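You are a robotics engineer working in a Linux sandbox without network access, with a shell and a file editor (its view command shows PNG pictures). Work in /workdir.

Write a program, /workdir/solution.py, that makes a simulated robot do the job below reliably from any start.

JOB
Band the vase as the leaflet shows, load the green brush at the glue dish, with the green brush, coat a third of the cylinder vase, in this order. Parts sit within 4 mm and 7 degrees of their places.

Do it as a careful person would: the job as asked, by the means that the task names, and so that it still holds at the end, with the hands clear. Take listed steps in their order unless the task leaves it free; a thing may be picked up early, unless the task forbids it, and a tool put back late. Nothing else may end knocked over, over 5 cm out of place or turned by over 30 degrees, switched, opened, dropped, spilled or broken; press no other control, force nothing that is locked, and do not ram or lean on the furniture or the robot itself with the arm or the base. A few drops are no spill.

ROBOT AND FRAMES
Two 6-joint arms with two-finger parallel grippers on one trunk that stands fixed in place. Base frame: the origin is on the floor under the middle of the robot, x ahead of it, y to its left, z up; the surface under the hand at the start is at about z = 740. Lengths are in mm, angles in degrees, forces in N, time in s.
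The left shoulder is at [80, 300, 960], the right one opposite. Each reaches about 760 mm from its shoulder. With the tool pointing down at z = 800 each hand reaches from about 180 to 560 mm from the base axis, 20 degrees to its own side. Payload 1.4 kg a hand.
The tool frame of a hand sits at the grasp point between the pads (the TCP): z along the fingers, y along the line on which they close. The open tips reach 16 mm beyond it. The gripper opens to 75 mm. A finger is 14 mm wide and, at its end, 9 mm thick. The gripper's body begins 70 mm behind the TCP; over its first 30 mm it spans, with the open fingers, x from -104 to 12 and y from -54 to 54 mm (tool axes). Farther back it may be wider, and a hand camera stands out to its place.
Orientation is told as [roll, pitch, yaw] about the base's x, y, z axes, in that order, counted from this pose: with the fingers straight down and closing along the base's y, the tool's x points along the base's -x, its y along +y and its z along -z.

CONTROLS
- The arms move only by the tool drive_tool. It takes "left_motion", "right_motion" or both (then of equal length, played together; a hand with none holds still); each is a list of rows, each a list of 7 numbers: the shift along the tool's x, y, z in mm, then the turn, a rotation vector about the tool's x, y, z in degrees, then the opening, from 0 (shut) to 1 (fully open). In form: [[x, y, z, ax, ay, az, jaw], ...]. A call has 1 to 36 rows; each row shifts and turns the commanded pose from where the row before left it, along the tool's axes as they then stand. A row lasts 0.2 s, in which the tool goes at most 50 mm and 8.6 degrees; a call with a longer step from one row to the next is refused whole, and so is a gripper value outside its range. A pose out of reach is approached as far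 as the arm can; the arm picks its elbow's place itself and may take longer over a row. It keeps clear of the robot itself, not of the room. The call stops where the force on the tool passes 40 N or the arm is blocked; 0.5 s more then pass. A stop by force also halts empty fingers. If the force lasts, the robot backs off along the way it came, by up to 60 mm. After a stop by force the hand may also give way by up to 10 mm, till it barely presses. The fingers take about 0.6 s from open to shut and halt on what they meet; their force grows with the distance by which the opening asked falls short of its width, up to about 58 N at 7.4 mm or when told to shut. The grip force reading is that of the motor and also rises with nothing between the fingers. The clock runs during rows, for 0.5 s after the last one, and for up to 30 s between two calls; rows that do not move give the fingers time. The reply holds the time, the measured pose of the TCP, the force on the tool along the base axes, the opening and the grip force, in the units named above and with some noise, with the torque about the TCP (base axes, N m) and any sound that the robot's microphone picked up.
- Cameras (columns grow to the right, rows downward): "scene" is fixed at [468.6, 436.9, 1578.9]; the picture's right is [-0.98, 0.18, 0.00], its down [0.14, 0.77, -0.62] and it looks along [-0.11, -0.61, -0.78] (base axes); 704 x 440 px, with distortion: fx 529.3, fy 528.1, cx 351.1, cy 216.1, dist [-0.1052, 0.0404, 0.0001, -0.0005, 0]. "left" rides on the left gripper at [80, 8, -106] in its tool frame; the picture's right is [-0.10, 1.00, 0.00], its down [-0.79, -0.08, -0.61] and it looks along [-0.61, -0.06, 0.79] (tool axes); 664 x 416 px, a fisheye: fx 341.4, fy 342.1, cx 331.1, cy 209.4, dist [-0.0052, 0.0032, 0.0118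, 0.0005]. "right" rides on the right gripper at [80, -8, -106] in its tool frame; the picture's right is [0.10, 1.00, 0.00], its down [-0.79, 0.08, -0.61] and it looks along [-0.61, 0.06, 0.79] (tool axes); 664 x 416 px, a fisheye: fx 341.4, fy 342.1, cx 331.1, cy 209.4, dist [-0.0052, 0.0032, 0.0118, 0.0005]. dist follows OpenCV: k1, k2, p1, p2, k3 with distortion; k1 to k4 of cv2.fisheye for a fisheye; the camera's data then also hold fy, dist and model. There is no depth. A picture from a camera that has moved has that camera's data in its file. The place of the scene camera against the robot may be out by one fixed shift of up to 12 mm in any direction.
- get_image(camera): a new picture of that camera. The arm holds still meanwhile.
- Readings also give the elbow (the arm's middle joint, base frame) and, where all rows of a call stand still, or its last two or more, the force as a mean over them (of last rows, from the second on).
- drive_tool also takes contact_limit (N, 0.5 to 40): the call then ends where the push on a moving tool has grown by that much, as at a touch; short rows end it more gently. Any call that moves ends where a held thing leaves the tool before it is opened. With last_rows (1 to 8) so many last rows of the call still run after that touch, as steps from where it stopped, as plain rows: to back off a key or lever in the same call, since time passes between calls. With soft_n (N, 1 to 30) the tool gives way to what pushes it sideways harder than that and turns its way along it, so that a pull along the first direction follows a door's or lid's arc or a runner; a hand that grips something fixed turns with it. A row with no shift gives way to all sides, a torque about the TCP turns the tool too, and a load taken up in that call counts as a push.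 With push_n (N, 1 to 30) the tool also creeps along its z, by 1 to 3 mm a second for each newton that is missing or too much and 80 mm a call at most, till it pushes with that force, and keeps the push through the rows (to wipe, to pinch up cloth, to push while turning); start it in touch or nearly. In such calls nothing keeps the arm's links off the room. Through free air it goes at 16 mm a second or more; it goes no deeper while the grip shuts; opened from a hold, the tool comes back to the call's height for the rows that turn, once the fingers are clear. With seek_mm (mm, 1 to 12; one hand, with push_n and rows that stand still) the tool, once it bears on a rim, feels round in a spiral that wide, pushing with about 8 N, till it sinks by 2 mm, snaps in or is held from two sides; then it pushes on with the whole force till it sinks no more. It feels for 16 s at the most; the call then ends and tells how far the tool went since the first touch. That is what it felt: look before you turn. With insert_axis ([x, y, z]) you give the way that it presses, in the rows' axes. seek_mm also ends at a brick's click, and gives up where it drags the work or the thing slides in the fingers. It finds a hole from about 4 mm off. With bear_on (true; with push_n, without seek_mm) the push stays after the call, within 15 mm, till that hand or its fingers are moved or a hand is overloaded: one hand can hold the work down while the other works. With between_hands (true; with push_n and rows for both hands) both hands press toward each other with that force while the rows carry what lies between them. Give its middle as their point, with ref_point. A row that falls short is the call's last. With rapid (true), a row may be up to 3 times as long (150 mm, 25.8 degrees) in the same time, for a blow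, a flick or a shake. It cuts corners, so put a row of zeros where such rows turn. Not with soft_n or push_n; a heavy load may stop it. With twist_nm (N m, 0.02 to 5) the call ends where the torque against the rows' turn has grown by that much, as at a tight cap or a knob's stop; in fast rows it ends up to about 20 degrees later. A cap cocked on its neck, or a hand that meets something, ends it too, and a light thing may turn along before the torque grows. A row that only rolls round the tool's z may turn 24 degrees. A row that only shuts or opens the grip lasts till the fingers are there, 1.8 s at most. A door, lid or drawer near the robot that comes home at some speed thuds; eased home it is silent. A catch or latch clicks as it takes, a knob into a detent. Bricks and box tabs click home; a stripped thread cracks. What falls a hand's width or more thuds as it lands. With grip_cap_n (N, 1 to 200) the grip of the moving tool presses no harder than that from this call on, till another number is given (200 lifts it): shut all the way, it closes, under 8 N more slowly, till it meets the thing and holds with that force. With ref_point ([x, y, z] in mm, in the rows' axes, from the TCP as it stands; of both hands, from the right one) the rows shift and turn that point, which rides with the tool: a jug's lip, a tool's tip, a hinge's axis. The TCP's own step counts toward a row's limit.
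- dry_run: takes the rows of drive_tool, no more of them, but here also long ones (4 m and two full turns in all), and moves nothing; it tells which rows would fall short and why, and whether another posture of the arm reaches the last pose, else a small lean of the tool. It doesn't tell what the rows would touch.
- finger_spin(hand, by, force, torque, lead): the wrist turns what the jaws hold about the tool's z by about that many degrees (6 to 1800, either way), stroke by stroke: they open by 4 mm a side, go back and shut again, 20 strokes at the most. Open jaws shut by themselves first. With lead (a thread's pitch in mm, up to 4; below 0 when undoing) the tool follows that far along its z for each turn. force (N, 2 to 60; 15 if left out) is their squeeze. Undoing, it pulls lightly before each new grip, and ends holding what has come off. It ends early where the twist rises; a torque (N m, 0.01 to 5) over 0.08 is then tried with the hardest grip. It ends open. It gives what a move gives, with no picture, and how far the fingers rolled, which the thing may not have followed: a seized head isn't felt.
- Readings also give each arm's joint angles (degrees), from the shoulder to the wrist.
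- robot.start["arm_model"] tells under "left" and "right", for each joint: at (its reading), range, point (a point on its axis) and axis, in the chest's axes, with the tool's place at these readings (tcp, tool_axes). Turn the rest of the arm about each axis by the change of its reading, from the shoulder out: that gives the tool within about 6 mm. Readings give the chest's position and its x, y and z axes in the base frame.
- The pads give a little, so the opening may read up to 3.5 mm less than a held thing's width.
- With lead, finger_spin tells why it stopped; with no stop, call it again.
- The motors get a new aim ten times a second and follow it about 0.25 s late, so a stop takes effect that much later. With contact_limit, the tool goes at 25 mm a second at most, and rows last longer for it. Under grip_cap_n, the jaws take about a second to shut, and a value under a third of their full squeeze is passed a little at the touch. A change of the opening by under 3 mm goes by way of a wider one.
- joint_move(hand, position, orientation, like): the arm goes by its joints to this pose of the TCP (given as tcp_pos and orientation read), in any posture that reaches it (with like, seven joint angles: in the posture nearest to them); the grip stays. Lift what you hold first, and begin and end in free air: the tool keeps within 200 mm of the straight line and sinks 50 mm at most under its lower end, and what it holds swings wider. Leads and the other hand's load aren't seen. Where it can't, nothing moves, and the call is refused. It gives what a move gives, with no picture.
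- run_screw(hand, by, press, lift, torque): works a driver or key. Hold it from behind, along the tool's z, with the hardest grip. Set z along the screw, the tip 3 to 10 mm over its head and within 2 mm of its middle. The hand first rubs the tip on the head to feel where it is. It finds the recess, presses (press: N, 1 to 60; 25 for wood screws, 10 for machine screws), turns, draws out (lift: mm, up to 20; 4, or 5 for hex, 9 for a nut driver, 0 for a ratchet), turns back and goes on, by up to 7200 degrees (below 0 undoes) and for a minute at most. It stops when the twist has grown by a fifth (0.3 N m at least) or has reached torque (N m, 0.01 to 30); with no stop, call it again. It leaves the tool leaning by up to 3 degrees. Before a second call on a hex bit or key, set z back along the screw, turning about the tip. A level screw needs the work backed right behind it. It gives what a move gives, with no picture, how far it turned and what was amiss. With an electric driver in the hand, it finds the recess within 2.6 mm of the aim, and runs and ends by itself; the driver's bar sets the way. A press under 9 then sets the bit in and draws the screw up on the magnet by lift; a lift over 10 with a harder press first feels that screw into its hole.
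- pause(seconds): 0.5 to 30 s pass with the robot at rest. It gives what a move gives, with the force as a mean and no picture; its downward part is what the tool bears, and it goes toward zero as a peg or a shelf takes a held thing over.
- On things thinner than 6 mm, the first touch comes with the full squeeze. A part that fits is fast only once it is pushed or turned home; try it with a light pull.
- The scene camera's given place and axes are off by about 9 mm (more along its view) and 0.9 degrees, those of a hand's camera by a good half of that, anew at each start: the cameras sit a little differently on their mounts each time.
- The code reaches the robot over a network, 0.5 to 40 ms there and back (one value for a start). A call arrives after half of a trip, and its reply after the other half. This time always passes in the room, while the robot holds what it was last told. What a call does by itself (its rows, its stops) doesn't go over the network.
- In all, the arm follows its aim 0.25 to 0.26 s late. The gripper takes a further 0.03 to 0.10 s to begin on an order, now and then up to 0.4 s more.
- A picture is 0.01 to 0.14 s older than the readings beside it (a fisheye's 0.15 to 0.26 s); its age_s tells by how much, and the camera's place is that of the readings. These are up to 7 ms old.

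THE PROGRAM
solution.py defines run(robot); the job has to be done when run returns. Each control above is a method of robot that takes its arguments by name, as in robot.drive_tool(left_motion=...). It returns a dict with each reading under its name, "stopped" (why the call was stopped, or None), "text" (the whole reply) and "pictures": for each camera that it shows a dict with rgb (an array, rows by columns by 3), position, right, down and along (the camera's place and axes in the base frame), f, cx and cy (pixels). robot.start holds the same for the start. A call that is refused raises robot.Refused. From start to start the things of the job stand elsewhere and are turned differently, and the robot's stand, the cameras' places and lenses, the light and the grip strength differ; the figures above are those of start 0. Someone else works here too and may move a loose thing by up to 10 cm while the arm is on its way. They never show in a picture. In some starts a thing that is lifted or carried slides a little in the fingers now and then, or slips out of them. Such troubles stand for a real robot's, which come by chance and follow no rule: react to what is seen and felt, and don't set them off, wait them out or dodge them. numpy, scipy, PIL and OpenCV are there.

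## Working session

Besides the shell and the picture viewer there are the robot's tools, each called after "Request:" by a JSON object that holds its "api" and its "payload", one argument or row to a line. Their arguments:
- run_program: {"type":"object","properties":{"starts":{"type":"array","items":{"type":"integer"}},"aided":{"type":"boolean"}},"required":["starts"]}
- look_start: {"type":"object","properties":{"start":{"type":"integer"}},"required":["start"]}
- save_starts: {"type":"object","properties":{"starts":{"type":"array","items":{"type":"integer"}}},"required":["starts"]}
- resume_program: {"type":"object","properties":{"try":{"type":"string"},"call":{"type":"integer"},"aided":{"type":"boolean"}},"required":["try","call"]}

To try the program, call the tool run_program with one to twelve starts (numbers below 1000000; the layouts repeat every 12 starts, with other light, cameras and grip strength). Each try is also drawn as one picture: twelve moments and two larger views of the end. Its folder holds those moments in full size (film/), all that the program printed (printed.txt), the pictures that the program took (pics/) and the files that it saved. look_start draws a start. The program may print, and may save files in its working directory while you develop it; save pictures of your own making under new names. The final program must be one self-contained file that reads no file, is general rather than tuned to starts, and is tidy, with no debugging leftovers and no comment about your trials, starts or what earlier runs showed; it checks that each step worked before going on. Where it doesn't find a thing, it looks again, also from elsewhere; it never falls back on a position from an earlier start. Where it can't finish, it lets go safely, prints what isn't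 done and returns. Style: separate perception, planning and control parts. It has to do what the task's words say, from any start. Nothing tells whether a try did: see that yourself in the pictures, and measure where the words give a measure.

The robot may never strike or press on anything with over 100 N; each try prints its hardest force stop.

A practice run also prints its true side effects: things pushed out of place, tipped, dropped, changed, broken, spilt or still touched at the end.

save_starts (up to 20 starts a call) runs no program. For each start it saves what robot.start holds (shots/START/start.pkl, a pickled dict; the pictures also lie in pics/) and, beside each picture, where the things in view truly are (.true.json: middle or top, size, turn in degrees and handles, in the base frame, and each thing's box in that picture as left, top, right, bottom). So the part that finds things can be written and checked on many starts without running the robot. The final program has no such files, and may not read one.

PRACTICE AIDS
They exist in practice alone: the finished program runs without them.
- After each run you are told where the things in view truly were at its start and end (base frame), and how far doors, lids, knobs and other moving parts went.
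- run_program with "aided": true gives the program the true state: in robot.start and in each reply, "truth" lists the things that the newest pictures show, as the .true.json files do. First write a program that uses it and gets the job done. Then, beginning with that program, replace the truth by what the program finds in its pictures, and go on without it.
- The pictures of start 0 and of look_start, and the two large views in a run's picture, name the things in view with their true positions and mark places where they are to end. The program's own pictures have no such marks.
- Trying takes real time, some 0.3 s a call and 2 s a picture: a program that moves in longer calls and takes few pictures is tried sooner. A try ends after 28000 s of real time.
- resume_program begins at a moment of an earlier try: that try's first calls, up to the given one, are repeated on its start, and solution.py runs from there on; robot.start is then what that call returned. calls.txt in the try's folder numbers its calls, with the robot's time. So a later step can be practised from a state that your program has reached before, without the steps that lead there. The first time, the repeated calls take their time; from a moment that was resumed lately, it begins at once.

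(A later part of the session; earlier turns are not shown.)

```bash
cd /workdir; cat src/40_calibration.py src/45_scene.py
```

```text
# ======================================================================================
# Perception: where the hands and cameras truly are
# ======================================================================================

BACKLASH = np.array([0.135, 0.04, 0.0, 0.07, 0.095, 0.2])
JOINT_FLEX = np.array([0.0, 0.0, -0.05, 0.5, 0.9, 0.0])
ARM_SPREAD = np.array([1.0, 1.0, 1.0, 2.0, 2.0, 2.8,        # the joints' zeros
                       0.0, 0.1, 0.15, 0.3, 0.3, 0.0,       # their flex, per N m
                       1.0, 1.0, 1.0, 0.35, 0.35, 0.35,     # the camera on its mount
                       5.0, 4.0, 3.0, 0.4, 0.6, 0.1]) + 1e-3  # the arm on the trunk
SCENE_SPREAD = np.array([9.0, 9.0, 10.0, 0.6, 0.6, 0.6])
POSTURE_SPREAD = np.array([0.6, 0.6, 0.6, 0.12, 0.12, 0.12])


@dataclass
class Posture:
    """An arm as its motors read, and on which side of its backlash (-1 to 1) each joint rests."""
    hand: str
    joints: np.ndarray
    side: np.ndarray = field(default_factory=lambda: np.zeros(6))
    opening: float = FULL_OPENING


class Calibration:
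    """A Kalman filter over the arms' hidden errors, the scene camera's, and the board's place."""
    PART = {"left": slice(0, 24), "right": slice(24, 48), "scene": slice(48, 54), "board": slice(54, 57)}

    def __init__(self):
        self.state = np.zeros(57)
        self.covariance = np.diag(np.r_[ARM_SPREAD, ARM_SPREAD, SCENE_SPREAD, 10, 10, 2.5] ** 2)
        self.mount = {hand: nominal_mount(hand) for hand in HANDS}
        self.mount_support = dict.fromkeys(HANDS, 0.0)
        self.board_settled = False

    @property
    def board(self):
        x, y, yaw = self.state[self.PART["board"]]
        return flat_pose(x, y, BOARD_Z, yaw)

    def frames(self, hand, joints, side=0.0):
        """The true frames of an arm's links and tool, for one posture or an array of them."""
        zeros, flex, mount, trunk = self.state[self.PART[hand]].reshape(4, 6)
        torques = gravity_torques(link_frames(hand, joints))
        frames = link_frames(hand, joints + zeros + (JOINT_FLEX + flex) * torques - BACKLASH * side)
        foot = pose(position=(60, 300 * SIDE[hand], 960))
        frames[..., 6, :, :] = frames[..., 6, :, :] @ nudged(self.mount[hand], mount) @ inverse(self.mount[hand])
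        return nudged(foot, trunk) @ inverse(foot) @ frames

    def tool(self, posture):
        return self.frames(posture.hand, posture.joints, posture.side)[6]

    def joints_for(self, hand, tool, side=np.zeros(6), slack=0.0):
        """The motor angles that truly put the tool at a pose, or None."""
        read = tool
        for _ in range(3):
            joints = solve_joints(hand, read, slack + 8)
            if joints is None:
                return None
            read = tool_pose(hand, joints) @ inverse(self.tool(Posture(hand, joints, side))) @ tool
        return solve_joints(hand, read, slack)

    def camera(self, view):
        """A camera's expected pose, and its step per unit of each number of the state."""
        posture, slopes = view.posture, np.zeros((6, len(self.state)))
        if posture is None:
            slopes[:, self.PART["scene"]] = np.eye(6)
            return nudged(view.given, self.state[self.PART["scene"]]), slopes
        camera = self.tool(posture) @ self.mount[posture.hand]
        frames = link_frames(posture.hand, posture.joints)
        joints = joint_jacobian(frames, camera[:3, 3])
        slopes[:, self.PART[posture.hand]] = np.c_[joints, joints * gravity_torques(frames), np.kron(np.eye(2), frames[-1][:3, :3]),
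                                                   transport(frames[0][:3, 3], camera[:3, 3])]
        return camera, slopes

    def find_mount(self, view, posture):
        """Learn where the camera sits on the hand from how it sees the fingers."""
        view.pose = nominal_mount(posture.hand)
        covariance = spread_about(pose(position=view.eye), (4.5, 3.5, 5.0, 0.3, 0.05, 0.3), pose())
        match = align([view], finger_shape(posture.hand, posture.opening), pose(), covariance, 900)
        if match.support > self.mount_support[posture.hand]:
            self.mount[posture.hand] = inverse(match.pose) @ view.pose
            self.mount_support[posture.hand] = match.support

    def learn(self, view):
        """Match the board in a view, update the state from it and set the view's true pose."""
        view.pose, slopes = self.camera(view)
        board = self.board
        about = transport(view.eye, board[:3, 3])
        seeming = -about @ slopes
        seeming[[0, 1, 5], np.arange(54, 57)] = 1
        own = np.diag(POSTURE_SPREAD ** 2) * (view.posture is not None)
        expected = seeming @ self.covariance @ seeming.T + about @ own @ about.T
        loose = np.trace(expected[:3, :3]) > 40
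        match = align([view], board_shape, board, expected * 1.5, 1500 if loose else 100)
        if match.support < 0.5 or match.seen < (70 if loose else 30):
            return False
        step = difference(match.pose, board)
        gain = np.linalg.solve(np.eye(6) + match.information @ expected / PIXEL_SPREAD ** 2, match.information / PIXEL_SPREAD ** 2)
        pull = np.linalg.solve(expected * 1.5 + 1e-6 * np.eye(6), step)
        pull = pull + gain @ (step - expected @ pull)
        if pull @ expected @ pull > 40:
            return False
        self.state = self.state + self.covariance @ seeming.T @ pull
        self.covariance = self.covariance - self.covariance @ seeming.T @ gain @ seeming @ self.covariance
        view.pose = nudged(self.camera(view)[0], -own @ about.T @ pull)
        return True

    def revise(self, view):
        """Set a view's pose by the board without learning from it. Tells whether the board was matched."""
        before = self.state, self.covariance
        matched = self.learn(view)
        self.state, self.covariance = before
        return matched

    def expect_board(self, views):
        """Forget the board's place, and take it roughly from some views."""
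        part, board = self.PART["board"], find_board(views)
        self.state[part] = *board[:2, 3], heading(board[:3, 0])
        self.covariance[part] = self.covariance[:, part] = 0
        self.covariance[part, part] = np.diag(np.square([25.0, 25.0, 3.5]))

    def settle_board(self, views):
        """Find the board's place from several views. It then counts as known, and all else is measured against it."""
        self.expect_board(views)
        before, outcomes = (self.state, self.covariance), []
        for first in range(len(views)):
            self.state, self.covariance = before
            outcomes.append((sum(self.learn(view) for view in views[first:] + views[:first]), self.state, self.covariance))
            if outcomes[-1][0] >= len(views) - 1:
                break
        _, self.state, covariance = max(outcomes, key=lambda outcome: outcome[0])
        across = covariance[:, self.PART["board"]]
        self.covariance = covariance - across @ np.linalg.solve(across[self.PART["board"]] + 1e-3 * np.eye(3), across.T)
        self.board_settled = True


# ======================================================================================
# Perception: where the things are
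# ======================================================================================

SURE_MERIT, SURE_SUPPORT, LEAST_SUPPORT = 4.3, 0.42, 0.33
LEVEL_SPREAD = np.array([3.0, 3.0, 0.8, 0.4, 0.4, 1.0])
ASLANT_SPREAD = np.array([3.0, 3.0, 2.0, 2.0, 2.0, 1.0])
GRIP_SPREAD = np.array([2.5, 1.0, 2.5, 1.5, 4.0, 1.5])


def align_thing(views, kind, places, spread, rolls=(0,), **looks):
    """The best match of a thing near its believed place; for the brush, of several turns about its length."""
    guesses = [places[kind] @ pose(turn(roll * X)) for roll in rolls]
    matches = [align(views, shape_among([kind], {**places, kind: guess}, **looks), guess, spread, 200) for guess in guesses]
    return max(matches, key=lambda match: match.support)


class Scene:
    """The believed poses of the things that are at rest and not lost."""

    def __init__(self):
        self.calibration = Calibration()
        self.places = {}
        self.traces = {}

    def lose(self, kind, place):
        self.places.pop(kind, None)
        self.traces[kind] = place

    def lift(self, kind):
        """Note that a thing is no longer at rest, and give where it was."""
        self.lose(kind, self.places[kind])
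        return self.traces[kind]

    def last_seen(self, kinds):
        """The place on the ground near which one of these things was last seen, or None."""
        for kind in kinds:
            if kind in self.traces:
                return on_ground(self.calibration.board, self.traces[kind][None, :3, 3])[0]
        return None

    def ground(self):
        return [TABLE, BOARD_SOLIDS[0].at(self.calibration.board)]

    def solids(self, without=()):
        rests = [solid.at(self.calibration.board) for solid in BOARD_SOLIDS[1:]]
        return rests + [solid.at(place) for kind, place in self.places.items() if kind not in without for solid in kind.solids]

    def unexplored(self, missing):
        """Solids that cover all places where the missing things may stand."""
        solids = [block((-420, -200, 0), (320, 200, max(kind.height, DISH_HEIGHT) + 5)) for kind in missing]
        if LEAFLET in missing:
            solids.append(block((-330, -20, -200), (330, 320, 0)).at(pose(position=(0, 135, -8)) @ LEAFLET_SHEET))
        return [replace(solid.at(self.calibration.board), opaque=False) for solid in solids]

    def is_level(self, place):
        ground = on_ground(self.calibration.board, place[None, :3, 3])[0]
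        return tilt_of(place) < 3.5 and abs(place[2, 3] - ground[2]) < 3

    def levelled(self, place):
        ground = on_ground(self.calibration.board, place[None, :3, 3])[0]
        return flat_pose(*ground, heading(place[:3, 0]))

    def find(self, views, kinds):
        """Search the pictures for some things, and note those that are found beyond doubt."""
        board, found = self.calibration.board, []
        for kind in sorted(kinds, key=KINDS.index):
            leaflet = self.places.get(LEAFLET)
            matches = search(views, kind, *likely_poses(views, kind, board, leaflet))
            if kind is VASE and merit(matches[0]) < 1.4 * SURE_MERIT:
                matches += search(views, kind, toppled(board, leaflet), np.full(6, 4.0))
            if kind is BRUSH:
                matches = [align_thing(views, kind, {kind: matches[0].pose}, ASLANT_SPREAD, range(-75, 91, 15))]
            sure = [match for match in matches if merit(match) > SURE_MERIT and match.support > SURE_SUPPORT]
            if kind is LEAFLET and sure:
                self.places[kind] = self.levelled(sure[0].pose)
            found += [(kind, match) for match in sure]
        for kind, match in sorted(found, key=lambda entry: -entry[1].support):
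            taken = [other.middle(place) for other, place in self.places.items() if other.radius]
            if kind not in self.places and all(length(kind.middle(match.pose) - middle) > 20 for middle in taken if kind.radius):
                self.places[kind] = match.pose
                self.confirm(views, kind)

    def tower(self):
        """The pedestal and the parts that are believed to sit on it."""
        seated = [PEDESTAL] if PEDESTAL in self.places else []
        for kind, seat in SEATS.items():
            if seat.base in seated and kind in self.places:
                on_base = inverse(self.places[seat.base]) @ self.places[kind]
                if length(on_base[:3, 3] - seat.rest * Z) < 3.5 and tilt_of(on_base) < 5:
                    seated.append(kind)
        return seated

    def confirm(self, views, kind):
        """Look for a thing at its believed place and correct that. A thing that is not there counts as lost."""
        group = self.tower() if kind in self.tower() else [kind]
        before = self.places[group[0]]
        level = kind is not BRUSH and self.is_level(before)
        guess = self.levelled(before) if level else before
        match = align(views, shape_among(group, self.places), guess, LEVEL_SPREAD if level else ASLANT_SPREAD)
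        there = match.support > LEAST_SUPPORT and match.seen > 20
        for member in group:
            place = self.lift(member)
            if there:
                self.places[member] = match.pose @ inverse(before) @ place
        return there

    def check_seat(self, views, kind):
        """See how a part that has been let go sits on its base. A part that is not there counts as lost."""
        seat, tower = SEATS[kind], self.tower()
        seated = self.places[seat.base] @ pose(position=seat.rest * Z)
        places = {**self.places, kind: seated}
        anchored = []
        for view in views:
            match = align([view], shape_among(tower, places), places[PEDESTAL], (3, 3, 2, 0.6, 0.6, 0.5))
            anchored.append(copy.copy(view))
            anchored[-1].pose = places[PEDESTAL] @ inverse(match.pose) @ view.pose
        heights = np.r_[seat.rest, np.arange(seat.rest + 7, seat.mouth + 4, 7)]
        guesses = [self.places[seat.base] @ pose(position=height * Z) for height in heights]
        matches = [align_thing(anchored, kind, {**places, kind: guess}, (1.5, 1.5, 2, 2, 2, 0)) for guess in guesses]
        best = max(matches, key=lambda match: match.support + 0.05 * (match is matches[0]))
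        self.lose(kind, seated)
        if best.support > LEAST_SUPPORT:
            self.places[kind] = best.pose
        return kind in self.tower()

    def in_hand(self, views, kind, tool, guess, **options):
        """A held thing's pose in the tool frame, or None where the pictures do not show it there."""
        places = {**self.places, kind: tool @ guess}
        matches = []
        for wider in (1, 3):
            matches.append(align_thing(views, kind, places, spread_about(tool, GRIP_SPREAD * (wider, 1, wider, 1, wider, 1), places[kind]), **options))
            if matches[-1].support > 0.55:
                break
        best = max(matches, key=lambda match: match.support)
        return inverse(tool) @ best.pose if best.support > LEAST_SUPPORT and best.seen > 20 else None


class Approach:
    """Follows a held part and the mouth that it is to enter. Each camera compares the two for itself,
    so that the cameras' own places do not matter."""

    def __init__(self, scene, kind, in_hand):
        self.scene, self.kind, self.seat = scene, kind, SEATS[kind]
        self.seen = {hand: (in_hand, scene.places[self.seat.base]) for hand in HANDS}

    def measure(self, views, tool, doubt):
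        """From the part's foot to the mouth, and the turn that makes their axes parallel; or None."""
        base, offsets, weights, leans, lean_weights = self.seat.base, [], [], [], []
        for hand, view in views.items():
            in_hand, base_pose = self.seen[hand]
            shift = base_pose @ inverse(self.scene.places[base])
            places = {kind: shift @ self.scene.places[kind] for kind in self.scene.tower()} | {self.kind: tool @ in_hand}
            mouth = pose(position=carry(base_pose, self.seat.mouth * Z))
            priors = {self.kind: np.diag(np.square([doubt, doubt, doubt, 1.5, 1.5, 0])),
                      base: spread_about(mouth, (doubt, doubt, doubt, 0.4, 0.4, 0), base_pose)}
            part, target = (align_thing([view], kind, places, prior) for kind, prior in priors.items())
            if min(part.support, target.support) < LEAST_SUPPORT or min(part.seen, target.seen) < 15:
                continue
            self.seen[hand] = inverse(tool) @ part.pose, target.pose
            foot, mouth = part.pose[:3, 3], carry(target.pose, self.seat.mouth * Z)
            along = (mouth - view.eye) / 140
            covariance = (part.covariance_at(foot, priors[self.kind] * 4) + target.covariance_at(mouth, priors[base] * 4)
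                          + (0.04 * np.eye(3) + 0.5 * np.outer(along, along)) * (along @ along))
            offsets.append(mouth - foot)
            weights.append(np.linalg.inv(covariance))
            leans.append(turn_between(part.pose[:3, 2], target.pose[:3, 2]))
            lean_weights.append(np.outer(unit(along), unit(along)) + 0.25 * np.eye(3))
        return (weighted_mean(offsets, weights), weighted_mean(leans, lean_weights)) if offsets else None


def weighted_mean(vectors, weights):
    return np.linalg.solve(np.sum(weights, axis=0), np.einsum("kij,kj->i", weights, vectors))
```

```bash
cd /workdir; cat src/50_room.py src/52_plans.py src/54_grasps.py
```

```text
# ======================================================================================
# Planning: what is in the way, and ways around it
# ======================================================================================

TABLE = block((-2000, -2000, 0), (2000, 2000, TABLE_Z))
TRUNK = [block((-300, -410, 858), (163, 410, 897)), block((-300, -200, 0), (110, 200, 860)), block((-150, -60, 890), (40, 60, 1700)),
         *(drum(58, 890, 1015).at(flat_pose(65, 300 * side, 0)) for side in (-1, 1))]


def ball_distance(points, balls):
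    squares = dot(points, points)[..., None] - 2 * points @ balls[:, :3].T + dot(balls[:, :3], balls[:, :3])
    return (np.sqrt(np.abs(squares)) - balls[:, 3]).min(-1)


@dataclass
class Space:
    """The room as one arm finds it. `on_tool` is balls in its tool frame, `other_arm` balls in the base frame."""
    calibration: Calibration
    hand: str
    on_tool: np.ndarray
    ground: list
    solids: list
    other_arm: np.ndarray

    def joints_for(self, tool, slack=0.0):
        return self.calibration.joints_for(self.hand, tool, slack=slack)

    def tool_at(self, joints):
        return self.calibration.frames(self.hand, joints)[..., 6, :, :]

    def balls_at(self, joints):
        return body_balls(self.calibration.frames(self.hand, joints), self.on_tool)

    def clearance(self, joints, grace=0.0):
        """The least gap to anything, for one posture or an array of them. Small parts may be nearer the ground by `grace`."""
        balls = self.balls_at(joints)
        centres, radii = balls[..., :3], balls[..., 3]
        gaps = np.min([solid.distance(centres) for solid in self.ground], axis=0) + grace * (radii < 9.5)
        gaps = np.min([gaps, ball_distance(centres, self.other_arm) - 10] + [solid.distance(centres) for solid in self.solids], axis=0)
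        free = len(ARM_BALLS[1]) + len(ARM_BALLS[2])
        gaps[..., free:] = np.min([gaps[..., free:]] + [solid.distance(centres[..., free:, :]) for solid in TRUNK], axis=0)
        return (gaps - radii).min(-1)

    def effort(self, tools, least_gap=4.0, grace=0.0):
        """How awkward some poses of the tool are together: infinite where one is out of reach or too near something."""
        postures = []
        for tool in tools:
            postures.append(self.joints_for(tool))
            if postures[-1] is None:
                return math.inf
        postures = np.array(postures)
        gap = self.clearance(postures, grace).min()
        if gap < least_gap:
            return math.inf
        margins = np.minimum(postures - JOINT_LOW, JOINT_HIGH - postures).min(0)
        cramped = np.maximum((8, 8, 25, 10, 12, 8) - margins, 0).sum()
        return max(22 - gap, 0) + 0.6 * cramped + 0.04 * np.abs(postures[:, 4:] - JOINT_ZERO[4:]).mean(0) @ (2, 1)

    def in_sight(self, eye, point):
        """Whether nothing stands between an eye and the surroundings of a point."""
        sight = np.linspace(eye, point + 75 * unit(eye - point), 14)
        gaps = [solid.distance(sight) for solid in self.solids + TRUNK if solid.opaque] + [ball_distance(sight, self.other_arm)]
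        return np.min(gaps) > 15

    def line(self, start, tool, slack=1.5):
        """Postures that take the tool straight from a posture to a pose, or None."""
        origin = self.tool_at(start)
        step = difference(tool, origin)
        count = math.ceil(max(length(step[:3]) / 12, length(step[3:]) / 4, 1))
        path = [start] + [self.joints_for(blend(origin, tool, k / count), slack) for k in range(1, count + 1)]
        return None if any(joints is None for joints in path) else np.array(path)

    def is_clear(self, corners, margin):
        """Whether a way keeps its margin, which may shrink toward ends that are themselves near something."""
        path = spaced(np.array(corners), 1.5)
        gaps = self.clearance(path)
        travel = np.r_[0, np.cumsum(joint_travel(np.diff(path, axis=0)))]
        needed = np.minimum(gaps[0] - 1.5 + 0.7 * travel, gaps[-1] - 1.5 + 0.7 * (travel[-1] - travel))
        return bool(np.all(gaps >= np.minimum(needed, margin)))

    def route(self, start, goal, margin=22.0):
        """A short clear way between two postures, or None."""
        if self.is_clear([start, goal], margin):
            return spaced(np.array([start, goal]), 2.0)
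        rng = np.random.default_rng(0)
        for scatter in (8, 16, 30):
            shares = np.sort(rng.uniform(0, 1, (150, 2, 1)), axis=1)
            bends = rng.normal(0, scatter, (150, 1, 6)) + rng.normal(0, scatter / 2, (150, 2, 6)) + scatter * UPWARD
            stops = np.clip(start + (goal - start) * shares + bends, JOINT_LOW, JOINT_HIGH)
            ways = [np.array([start, *pair, goal]) for pair in stops[self.clearance(stops).min(1) > margin]]
            for way in sorted(ways, key=lambda w: joint_travel(np.diff(w, axis=0)).sum())[:40]:
                if self.is_clear(way, margin):
                    return spaced(way, 2.0)
        return None


UPWARD = np.array([0, -0.7, -0.2, 0.3, 0, 0])


def joint_travel(change):
    """How far a change of posture moves the hand, counted in degrees of the shoulder."""
    return np.linalg.norm(change * np.array([1, 1, 1, 0.6, 0.5, 0.3]), axis=-1)


def spaced(corners, spacing):
    """Postures at even steps along a way that is given by its corners."""
    legs = [np.linspace(a, b, math.ceil(joint_travel(b - a) / spacing + 1e-6) + 1)[1:] for a, b in zip(corners, corners[1:])]
    return np.vstack([corners[:1], *legs])


# ======================================================================================
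# Planning: where to look from
# ======================================================================================

def bearing_from(hand, point):
    return heading(np.asarray(point) - (60, 300 * SIDE[hand], 0))


def joint_margin(joints):
    return float(np.minimum(joints - JOINT_LOW, JOINT_HIGH - joints).min())


def viewpoints(space, point, distance, elevation, bearing=None):
    """Postures from which the hand's camera has a point in plain view, those nearest to the wish first."""
    mount = space.calibration.mount[space.hand]
    aim = mount[:3, :3] @ turn(15 * X) @ Z
    ahead = bearing_from(space.hand, point)
    bearing = ahead if bearing is None else bearing
    options = itertools.product(ahead + np.arange(-100, 101, 12.5), range(-30, 70, 8), (1.0, 1.2, 1.45, 1.8))
    def cost(option):
        yaw, tilt, farther = option
        return abs(wrap(yaw - bearing)) * 0.6 + abs(67 - tilt - elevation) + 60 * (farther - 1)
    for yaw, tilt, farther in sorted(options, key=cost):
        rotation = tool_rotation(yaw, tilt)
        eye = point - rotation @ aim * distance * farther
        joints = space.joints_for(pose(rotation, eye - rotation @ mount[:3, 3]))
        if joints is not None and joint_margin(joints) > 3 and space.clearance(joints) > 25 and space.in_sight(eye, point):
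            yield joints


def parking_pose(hand):
    return pose(tool_rotation(0), (275, 320 * SIDE[hand], 985))


def lookouts(board, near=None):
    """The rounds of a search, each a list of looks: hand, point, distance and elevation."""
    rounds = [(("right", 0, 0, 380, 55), ("right", 170, -20, 330, 75), ("left", 0, 0, 380, 55), ("left", -250, 0, 330, 55)),
              (("left", -120, -90, 300, 70), ("left", -330, 110, 300, 45), ("right", 220, 90, 300, 60)),
              (("right", -120, 100, 330, 45), ("right", 260, -90, 300, 80), ("left", 120, -110, 330, 60))]
    if near is not None:
        yield [(hand, near, 320, 55) for hand in HANDS]
    for looks in rounds:
        yield [(hand, carry(board, (x, y, 0)), distance, elevation) for hand, x, y, distance, elevation in looks]


# ======================================================================================
# Planning: how to take the parts and where to build
# ======================================================================================

HOVER, LIFT = 22.0, 35.0
FINGER_GRACE = 12.0
SPINS = np.arange(0, 360, 10.0)


@dataclass
class Grasp:
    """How to take a thing: its pose in the tool frame, the fingers' opening on it and before it,
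    and from how far back along them to come."""
    in_hand: np.ndarray
    width: float
    dislike: float = 0.0
    opening: float = FULL_OPENING
    hand: str = ""
    stand_off: float = 60.0


def hold(tilt, height, in_tool):
    """A round thing's pose in the frame of a tilted tool, where its axis at some height passes a point."""
    return pose(position=in_tool) @ inverse(pose(tool_rotation(0, tilt), height * Z))


def clasps(kind):
    """The ways to hold a round thing across its middle."""
    if kind is VASE:
        for tilt in (25, 35, 45, 55):
            under_palm = (60 - kind.radius * math.sin(tilt * RAD)) / math.cos(tilt * RAD)
            yield Grasp(hold(tilt, kind.height - under_palm, -2 * X), kind.grip_width, abs(tilt - 27) / 5)
        for tilt, height in itertools.product((63, 70, 77, 84, 88, 92), (64, 72, 80)):
            yield Grasp(hold(tilt, height, 7 * Z - 2 * X), kind.grip_width, tilt / 6)
    else:
        for tilt, higher in itertools.product((-15, -5, 5, 15, 25, 35, 45), (0, 3)):
            yield Grasp(hold(tilt, max(kind.height - 1, 19) + higher, -4 * X), kind.grip_width, abs(tilt - 30) / 4 + higher)


def pinches(band):
    """The ways to hold a band by its wall, which need less room but only serve to move it."""
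    for tilt, side in itertools.product((-20, -10, 5, 20), (-1, 1)):
        yield Grasp(hold(tilt, 20, side * (band.radius - 2) * Y - 4 * X), 4.0, abs(tilt - 10) / 6, opening=30.0)


def spun(frame, spin):
    return frame @ pose(turn(spin * Z))


def depth_of_reach(kind, in_hand):
    """How far a held part can follow its axis into its seat before the vase's top nears the palm."""
    seat = SEATS[kind]
    depths = np.arange(seat.mouth - seat.rest, 0, -2.0)
    if seat.base is not VASE:
        return depths[0]
    hand = np.vstack([PLATE_BALLS, HOUSING_BALLS])
    gaps = [(drum(VASE.radius, -200, depth).at(in_hand).distance(hand[:, :3]) - hand[:, 3]).min() for depth in depths]
    return depths[np.argmax(np.array(gaps) > 3)]


def best_arrival(space, in_hand, frame, depth):
    """The least effort and the spin with which a held round thing can come down its axis to below a frame."""
    def effort(spin):
        end = spun(frame, spin) @ pose(position=-depth * Z) @ inverse(in_hand)
        return space.effort([shifted(end, (depth + HOVER) * frame[:3, 2]), end, backed_off(end, 80)], grace=FINGER_GRACE)
    return min((effort(spin), spin) for spin in SPINS)


def seat_of(scene, kind, in_hand):
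    """The frame of the mouth that a part's foot has to reach, and how far it then goes down."""
    seat = SEATS[kind]
    return scene.places[seat.base] @ pose(position=seat.mouth * Z), depth_of_reach(kind, in_hand)


def best_departure(space, kind, place, in_hand):
    """The least effort with which a round thing can be taken, and the spin and the stand-off for it."""
    top = max(carry(place, kind.balls[:, :3])[:, 2] + kind.balls[:, 3])
    options = []
    for spin in SPINS:
        tool = spun(place, spin) @ inverse(in_hand)
        stand_off = float(np.clip((top + 35 - tool[2, 3]) / max(-tool[2, 2], 0.01), 60, 130))
        options.append((space.effort([tool, backed_off(tool, stand_off), shifted(tool, LIFT * Z)], grace=FINGER_GRACE), spin, stand_off))
    return min(options)


def plan_grasp(scene, kind, place, grasps, space_for, site=None):
    """The easiest grasp of a round thing with which it can also be put on a site or else on its seat; or None."""
    least, best = math.inf, None
    for grasp, hand in itertools.product(sorted(grasps, key=lambda grasp: grasp.dislike), HANDS):
        if grasp.dislike >= least:
            break
        effort, spin, stand_off = best_departure(space_for(hand, [kind], grasp.opening), kind, place, grasp.in_hand)
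        effort += grasp.dislike
        if effort < least:
            goal, beside = ((site, 0.0), [kind]) if site is not None else (seat_of(scene, kind, grasp.in_hand), [kind, VASE])
            effort += best_arrival(space_for(hand, beside, grasp.opening), grasp.in_hand, *goal)[0]
        if effort < least:
            least, best = effort, replace(grasp, in_hand=spun(grasp.in_hand, -spin), hand=hand, stand_off=stand_off)
    return best


def reach_from(hand, point):
    return length(np.subtract(point[:2], (60, 300 * SIDE[hand])))


def is_good_site(scene, place):
    """Whether the vase can be built up and coated on a pedestal that stands there."""
    before_leaflet = -local(scene.places[LEAFLET], place[:3, 3])[1]
    return (scene.is_level(place) and before_leaflet > 55
            and 330 < reach_from("right", place[:3, 3]) < 560 and 420 < reach_from("left", place[:3, 3]) < 670)


def free_sites(scene, kind):
    """Places on the board for a round thing, first those with room, in easy reach and near to where it is."""
    points = carry(scene.calibration.board, level_grid((-160, -70), (161, 71), 14.0, 0).reshape(-1, 3))
    gaps = np.min([solid.distance(points + 8 * Z) for solid in scene.solids([kind])], axis=0) - kind.radius
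    ways = np.linalg.norm(points - scene.places[kind][:3, 3], axis=1)
    right, left = (np.array([reach_from(hand, point) for point in points]) for hand in ("right", "left"))
    strains = np.maximum(right - 490, 0) + (np.maximum(left - 600, 0) if kind is PEDESTAL else np.maximum(260 - right, 0))
    inside = np.all(np.abs(local(scene.calibration.board, points)[:, :2]) < BOARD_HALF - kind.radius - 4, axis=1)
    order = np.argsort(np.maximum(55 - gaps, 0) + 0.15 * ways + 0.5 * strains)
    sites = [flat_pose(*points[k]) for k in order if gaps[k] > 12 and inside[k]]
    return [site for site in sites if kind is not PEDESTAL or is_good_site(scene, site)]


def plan_move(scene, kind, space_for):
    """A grasp and a site that bring the pedestal to where the vase can be built, or a band to where it can be clasped."""
    for site in free_sites(scene, kind)[:24:3]:
        if kind is PEDESTAL or plan_grasp(scene, kind, site, clasps(kind), space_for):
            grasps = clasps(kind) if kind.height > WIDE_BAND.height else [*clasps(kind), *pinches(kind)]
            grasp = plan_grasp(scene, kind, scene.places[kind], grasps, space_for, site)
            if grasp:
                return grasp, site
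    return None
```

```bash
cd /workdir; cat src/60_control.py src/65_hands.py
```

```text
# ======================================================================================
# Control: one arm
# ======================================================================================

ROW_TIME, ROW_SHIFT, ROW_TURN, ROWS_PER_CALL = 0.2, 49.0, 8.4, 36
JOINT_SPEED = np.array([40.0, 30.0, 30.0, 45.0, 45.0, 45.0])
FRICTION = np.array([0.38, 0.0, 0.8, 0.55, 0.62, 0.68])
FRICTION_PER_NM = np.array([0.0, 0.165, 0.0, 0.0, 0.0, 0.0])
RESTING_LEAD = 0.3
JOINT_GIVE = np.array([0.72, 0.72, 0.72, 5.7, 5.7, 5.7])
SHOULDER = 1


class Setback(Exception):
    """A step has not gone as planned."""


class Arm:
    """Drives one arm. Its joints stick, so the command has to lead each of them by its friction."""

    def __init__(self, robot, hand, listeners):
        self.robot, self.hand, self.listeners = robot, hand, listeners
        self.joints = self.opening = None
        self.read(robot.start)
        self.command = self.joints
        self.jaw = FULL_OPENING
        self.side = np.zeros(6)
        self.bias = np.zeros(6)
        self.extra_friction = np.zeros(6)
        self.held = self.in_hand = self.grasp = None
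        listeners.append(self.read)

    @property
    def posture(self):
        return Posture(self.hand, self.joints, self.side, self.opening)

    @property
    def angles(self):
        """The joints' angles as they would read without backlash."""
        return self.joints - BACKLASH * self.side

    def read(self, reply):
        joints = solve_joints(self.hand, read_pose(reply, self.hand), slack=30)
        self.joints = self.joints if joints is None else joints
        self.opening = reply[self.hand + "_opening"]

    def friction(self, joints):
        return FRICTION + self.extra_friction + FRICTION_PER_NM * np.abs(gravity_torques(link_frames(self.hand, joints)))

    def offset(self, joints):
        """How far the command has to stand from a posture to hold it, with the load in the hand."""
        if self.held is None:
            return self.bias
        frames = link_frames(self.hand, joints)
        levers = joint_jacobian(frames, self.held.middle(frames[6] @ self.in_hand))[2] / RAD / 1000
        return self.bias + JOINT_GIVE * self.held.weight * levers

    def rows(self, commands):
        """Rows of drive_tool that pass through these postures, and the posture at the end of each."""
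        rows, ends, last = [], [], self.command
        for command in commands:
            whole = difference(tool_pose(self.hand, command), tool_pose(self.hand, last))
            count = math.ceil(1.02 * max(length(whole[:3]) / ROW_SHIFT, length(whole[3:]) / ROW_TURN, 0.1))
            for end in np.linspace(last, command, count + 1)[1:]:
                step = inverse(tool_pose(self.hand, last)) @ tool_pose(self.hand, end)
                rows.append([*step[:3, 3].tolist(), *turn_vector(step[:3, :3]).tolist(), self.jaw / FULL_OPENING])
                ends.append(end)
                last = end
        return rows, ends

    def play(self, commands):
        """Send postures to the robot as they are."""
        rows, ends = self.rows(commands)
        for first in range(0, len(rows), ROWS_PER_CALL):
            batch = slice(first, first + ROWS_PER_CALL)
            try:
                reply = self.robot.drive_tool(**{self.hand + "_motion": rows[batch]})
            except self.robot.Refused as refusal:
                raise Setback(f"a move of the {self.hand} arm was refused: {refusal}") from refusal
            for listener in self.listeners:
                listener(reply)
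            self.command = self.joints if reply["stopped"] else ends[batch][-1]
            if reply["stopped"]:
                raise Setback(f"the {self.hand} arm stopped: {reply['stopped']}")

    def wait(self, rows=2):
        self.play([self.command] * rows)

    def timed(self, path, speed):
        """A posture for each row along a path, with a gentle start and end, and how each joint is turning there."""
        tools = tool_pose(self.hand, path)
        steps = np.array([difference(b, a) for a, b in zip(tools, tools[1:])])
        seconds = np.max([np.linalg.norm(steps[:, :3], axis=1) / speed, np.linalg.norm(steps[:, 3:], axis=1) / min(38, speed / 3),
                          (np.abs(np.diff(path, axis=0)) / JOINT_SPEED).max(1)], axis=0)
        clock = np.r_[0, np.cumsum(seconds + 1e-6)]
        count = math.ceil(clock[-1] / ROW_TIME) + (2 if speed > 60 else 0)
        pace = np.minimum(np.minimum(np.arange(count), np.arange(count)[::-1]) + 1, 3 if speed > 60 else 1)
        times = np.r_[0, np.cumsum(pace)] / pace.sum() * clock[-1]
        postures = np.column_stack([np.interp(times, clock, angles) for angles in path.T])
        return postures[1:], np.tanh(np.diff(postures, axis=0) * (count / 0.2) * (pace.mean() / pace)[:, None])

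    def follow(self, path, speed=210.0, free=True):
        """Move along a path of postures and come to rest at its end. A move in free air also teaches the arm's sag."""
        postures, turning = self.timed(path, speed)
        friction = self.friction(postures)
        commands = postures + [self.offset(joints) for joints in postures] + (friction + BACKLASH) * turning
        side = np.clip(self.side + turning.sum(0) * 0.5, -1, 1)
        self.side = np.where(np.abs(turning[-1]) > 0.5, np.sign(turning[-1]), side)
        take_up = path[0] + self.offset(path[0]) + 0.7 * friction[0] * turning[0]
        goal = postures[-1] + BACKLASH * self.side
        self.play([take_up, *commands, commands[-1], goal + self.offset(goal) + RESTING_LEAD * friction[-1] * self.side])
        if free and np.abs(goal - self.joints).max() > 1.5:
            self.wait()
        elif free:
            slid = (np.abs(turning[-1]) > 0.95) & (np.abs(self.joints - path[0]) > 0.5)
            short = (goal - self.joints) * slid
            self.bias = self.bias + 0.5 * short
            self.extra_friction = self.extra_friction + 0.08 * short * self.side

    def wiggle(self, joints, angles):
        """Bring a few joints to their angles in spite of friction, by a swing about them that dies away."""
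        centre, swing = self.command.copy(), np.zeros(6)
        centre[joints] = angles + self.offset(self.joints)[joints]
        swing[joints] = self.friction(self.joints)[joints]
        self.side = np.where(swing > 0, 0, self.side)
        self.play([centre + swing * size * (-1) ** k for k, size in enumerate(np.linspace(2.8, 1.0, 12))] + [centre] * 2)

    def turn_shoulder(self, angle):
        """Turn the shoulder alone, slowly, while friction holds the other joints still."""
        lead = math.copysign(self.friction(self.joints)[SHOULDER], angle)
        start = self.joints[SHOULDER] + self.offset(self.joints)[SHOULDER] + lead
        angles = np.r_[np.linspace(start, start + angle, math.ceil(abs(angle) / 0.35) + 1), start + angle, start + angle - 0.7 * lead]
        commands = np.tile(self.command, (len(angles), 1))
        commands[:, SHOULDER] = angles
        self.side = np.where(np.arange(6) == SHOULDER, np.sign(angle), self.side)
        self.play(commands)

    def grip(self, opening):
        self.jaw = opening
        self.wait()


# ======================================================================================
# Control: both arms and the cameras
# ======================================================================================

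class Worker:
    """Looks, and moves the arms through the scene."""

    def __init__(self, robot):
        self.robot, self.scene = robot, Scene()
        self.calibration = self.scene.calibration
        listeners = []
        self.arms = {hand: Arm(robot, hand, listeners) for hand in HANDS}

    def tool(self, hand):
        return self.calibration.tool(self.arms[hand].posture)

    def missing(self):
        held = [arm.held for arm in self.arms.values()]
        return [kind for kind in KINDS if kind not in self.scene.places and kind not in held]

    def on_tool(self, hand):
        arm = self.arms[hand]
        held = [] if arm.held is None else [carry_balls(arm.in_hand, arm.held.balls)]
        return np.vstack([hand_balls(hand, arm.opening), *held])

    def space(self, hand, without=()):
        other = OTHER[hand]
        other_arm = body_balls(self.calibration.frames(other, self.arms[other].joints), self.on_tool(other))
        solids = self.scene.solids(without) + self.scene.unexplored(self.missing())
        return Space(self.calibration, hand, self.on_tool(hand), self.scene.ground(), solids, other_arm)

    def empty_space(self, hand, without=(), opening=FULL_OPENING):
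        """The room for a hand that is open and empty."""
        return replace(self.space(hand, without), on_tool=hand_balls(hand, opening))

    def view_of(self, picture, camera):
        """A picture, placed as well as is known, with the robot's own body marked in it."""
        view = View(picture)
        view.posture = self.arms[camera].posture if camera in HANDS else None
        view.pose = self.calibration.camera(view)[0]
        for hand, arm in self.arms.items():
            if hand == camera:
                for hull in gripper_hulls(hand, arm.opening):
                    view.hide(carry(self.tool(hand), hull))
            else:
                view.hide_behind_balls(body_balls(self.calibration.frames(hand, arm.joints), hand_balls(hand, arm.opening)))
        view.hide_behind_boxes([solid for solid in TRUNK if not solid.round])
        return view

    def look(self, camera, learn=True):
        """A new view. What it shows of the board improves the calibration, unless that is to hold still."""
        view = self.view_of(self.robot.get_image(camera=camera)["pictures"][camera], camera)
        if learn and self.calibration.board_settled:
            self.calibration.learn(view)
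        return view

    def try_go(self, hand, postures, space=None):
        """Go to the first of some postures to which there is a clear way."""
        space = space or self.space(hand)
        for joints in itertools.islice(postures, 5):
            path = None if joints is None else space.route(self.arms[hand].angles, joints)
            if path is not None:
                self.arms[hand].follow(path)
                return True
        return False

    def go(self, hand, tool):
        if not self.try_go(hand, [self.calibration.joints_for(hand, tool, slack=1.5)]):
            raise Setback(f"there is no clear way for the {hand} hand")

    def slide(self, hand, tool, speed=50.0, free=True):
        """Move the tool in a straight line."""
        path = self.space(hand).line(self.arms[hand].angles, tool, 3)
        if path is None:
            raise Setback(f"the {hand} hand cannot reach that far")
        self.arms[hand].follow(path, speed, free)

    def reach(self, hand, tool, speed=40.0, within=2.0):
        """Slide to a pose, and once more if the joints have stuck short of it."""
        self.slide(hand, tool, speed, free=False)
        if length(difference(self.tool(hand), tool)[:3]) > within:
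            self.slide(hand, tool, speed / 2, free=False)

    def withdraw(self, hand, distance):
        """Draw a hand back along its fingers, as far as it can up to a distance."""
        space, arm = self.space(hand), self.arms[hand]
        for share in (1.0, 0.7, 0.4):
            path = space.line(arm.angles, backed_off(self.tool(hand), share * distance))
            if path is not None and space.clearance(path[-1]) > min(space.clearance(path[0]), 5):
                return arm.follow(path, 80)

    def park(self, hand):
        if length(difference(self.tool(hand), parking_pose(hand))[:3]) > 20:
            self.go(hand, parking_pose(hand))

    def look_at(self, hand, point, distance, elevation, space=None):
        """A view of a point from about this distance and height, or None where the hand cannot get one."""
        space = space or self.space(hand)
        return self.look(hand) if self.try_go(hand, viewpoints(space, point, distance, elevation)) else None

    def descent(self, hand, point):
        """How a point on the tool moves per degree of each joint, and per mm that the shoulder alone lowers it."""
        slopes = joint_jacobian(self.calibration.frames(hand, self.arms[hand].joints), point)[:3]
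        return slopes, slopes[:, SHOULDER] / -slopes[2, SHOULDER]

    def nudge(self, hand, point, shift):
        """Shift a point on the tool sideways, by tenths of a mm, counted across the way that it will descend."""
        arm = self.arms[hand]
        on_tool, goal = local(self.tool(hand), point), point + shift
        slopes, downward = self.descent(hand, point)
        across = np.c_[np.eye(2), downward[:2]]
        pairs = ([3, 4], [2, 4], [3, 0], [2, 0])
        joints = next((pair for pair in pairs if np.linalg.svd(across @ slopes[:, pair])[1][-1] > 1.3), pairs[-1])
        trim = np.zeros(2)
        for _ in range(5):
            miss = across @ (goal - carry(self.tool(hand), on_tool))
            if length(miss) < 0.4:
                break
            angles = arm.angles[joints] + np.linalg.solve(across @ slopes[:, joints], miss)
            arm.wiggle(joints, angles + trim)
            trim += 0.6 * (angles - arm.angles[joints])

    def lower(self, hand, point, distance):
        """Lower a point on the tool by the shoulder alone, and tell how far it went."""
        on_tool = local(self.tool(hand), point)
        self.arms[hand].turn_shoulder(-distance / self.descent(hand, point)[0][2, SHOULDER])
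        return point[2] - carry(self.tool(hand), on_tool)[2]
```

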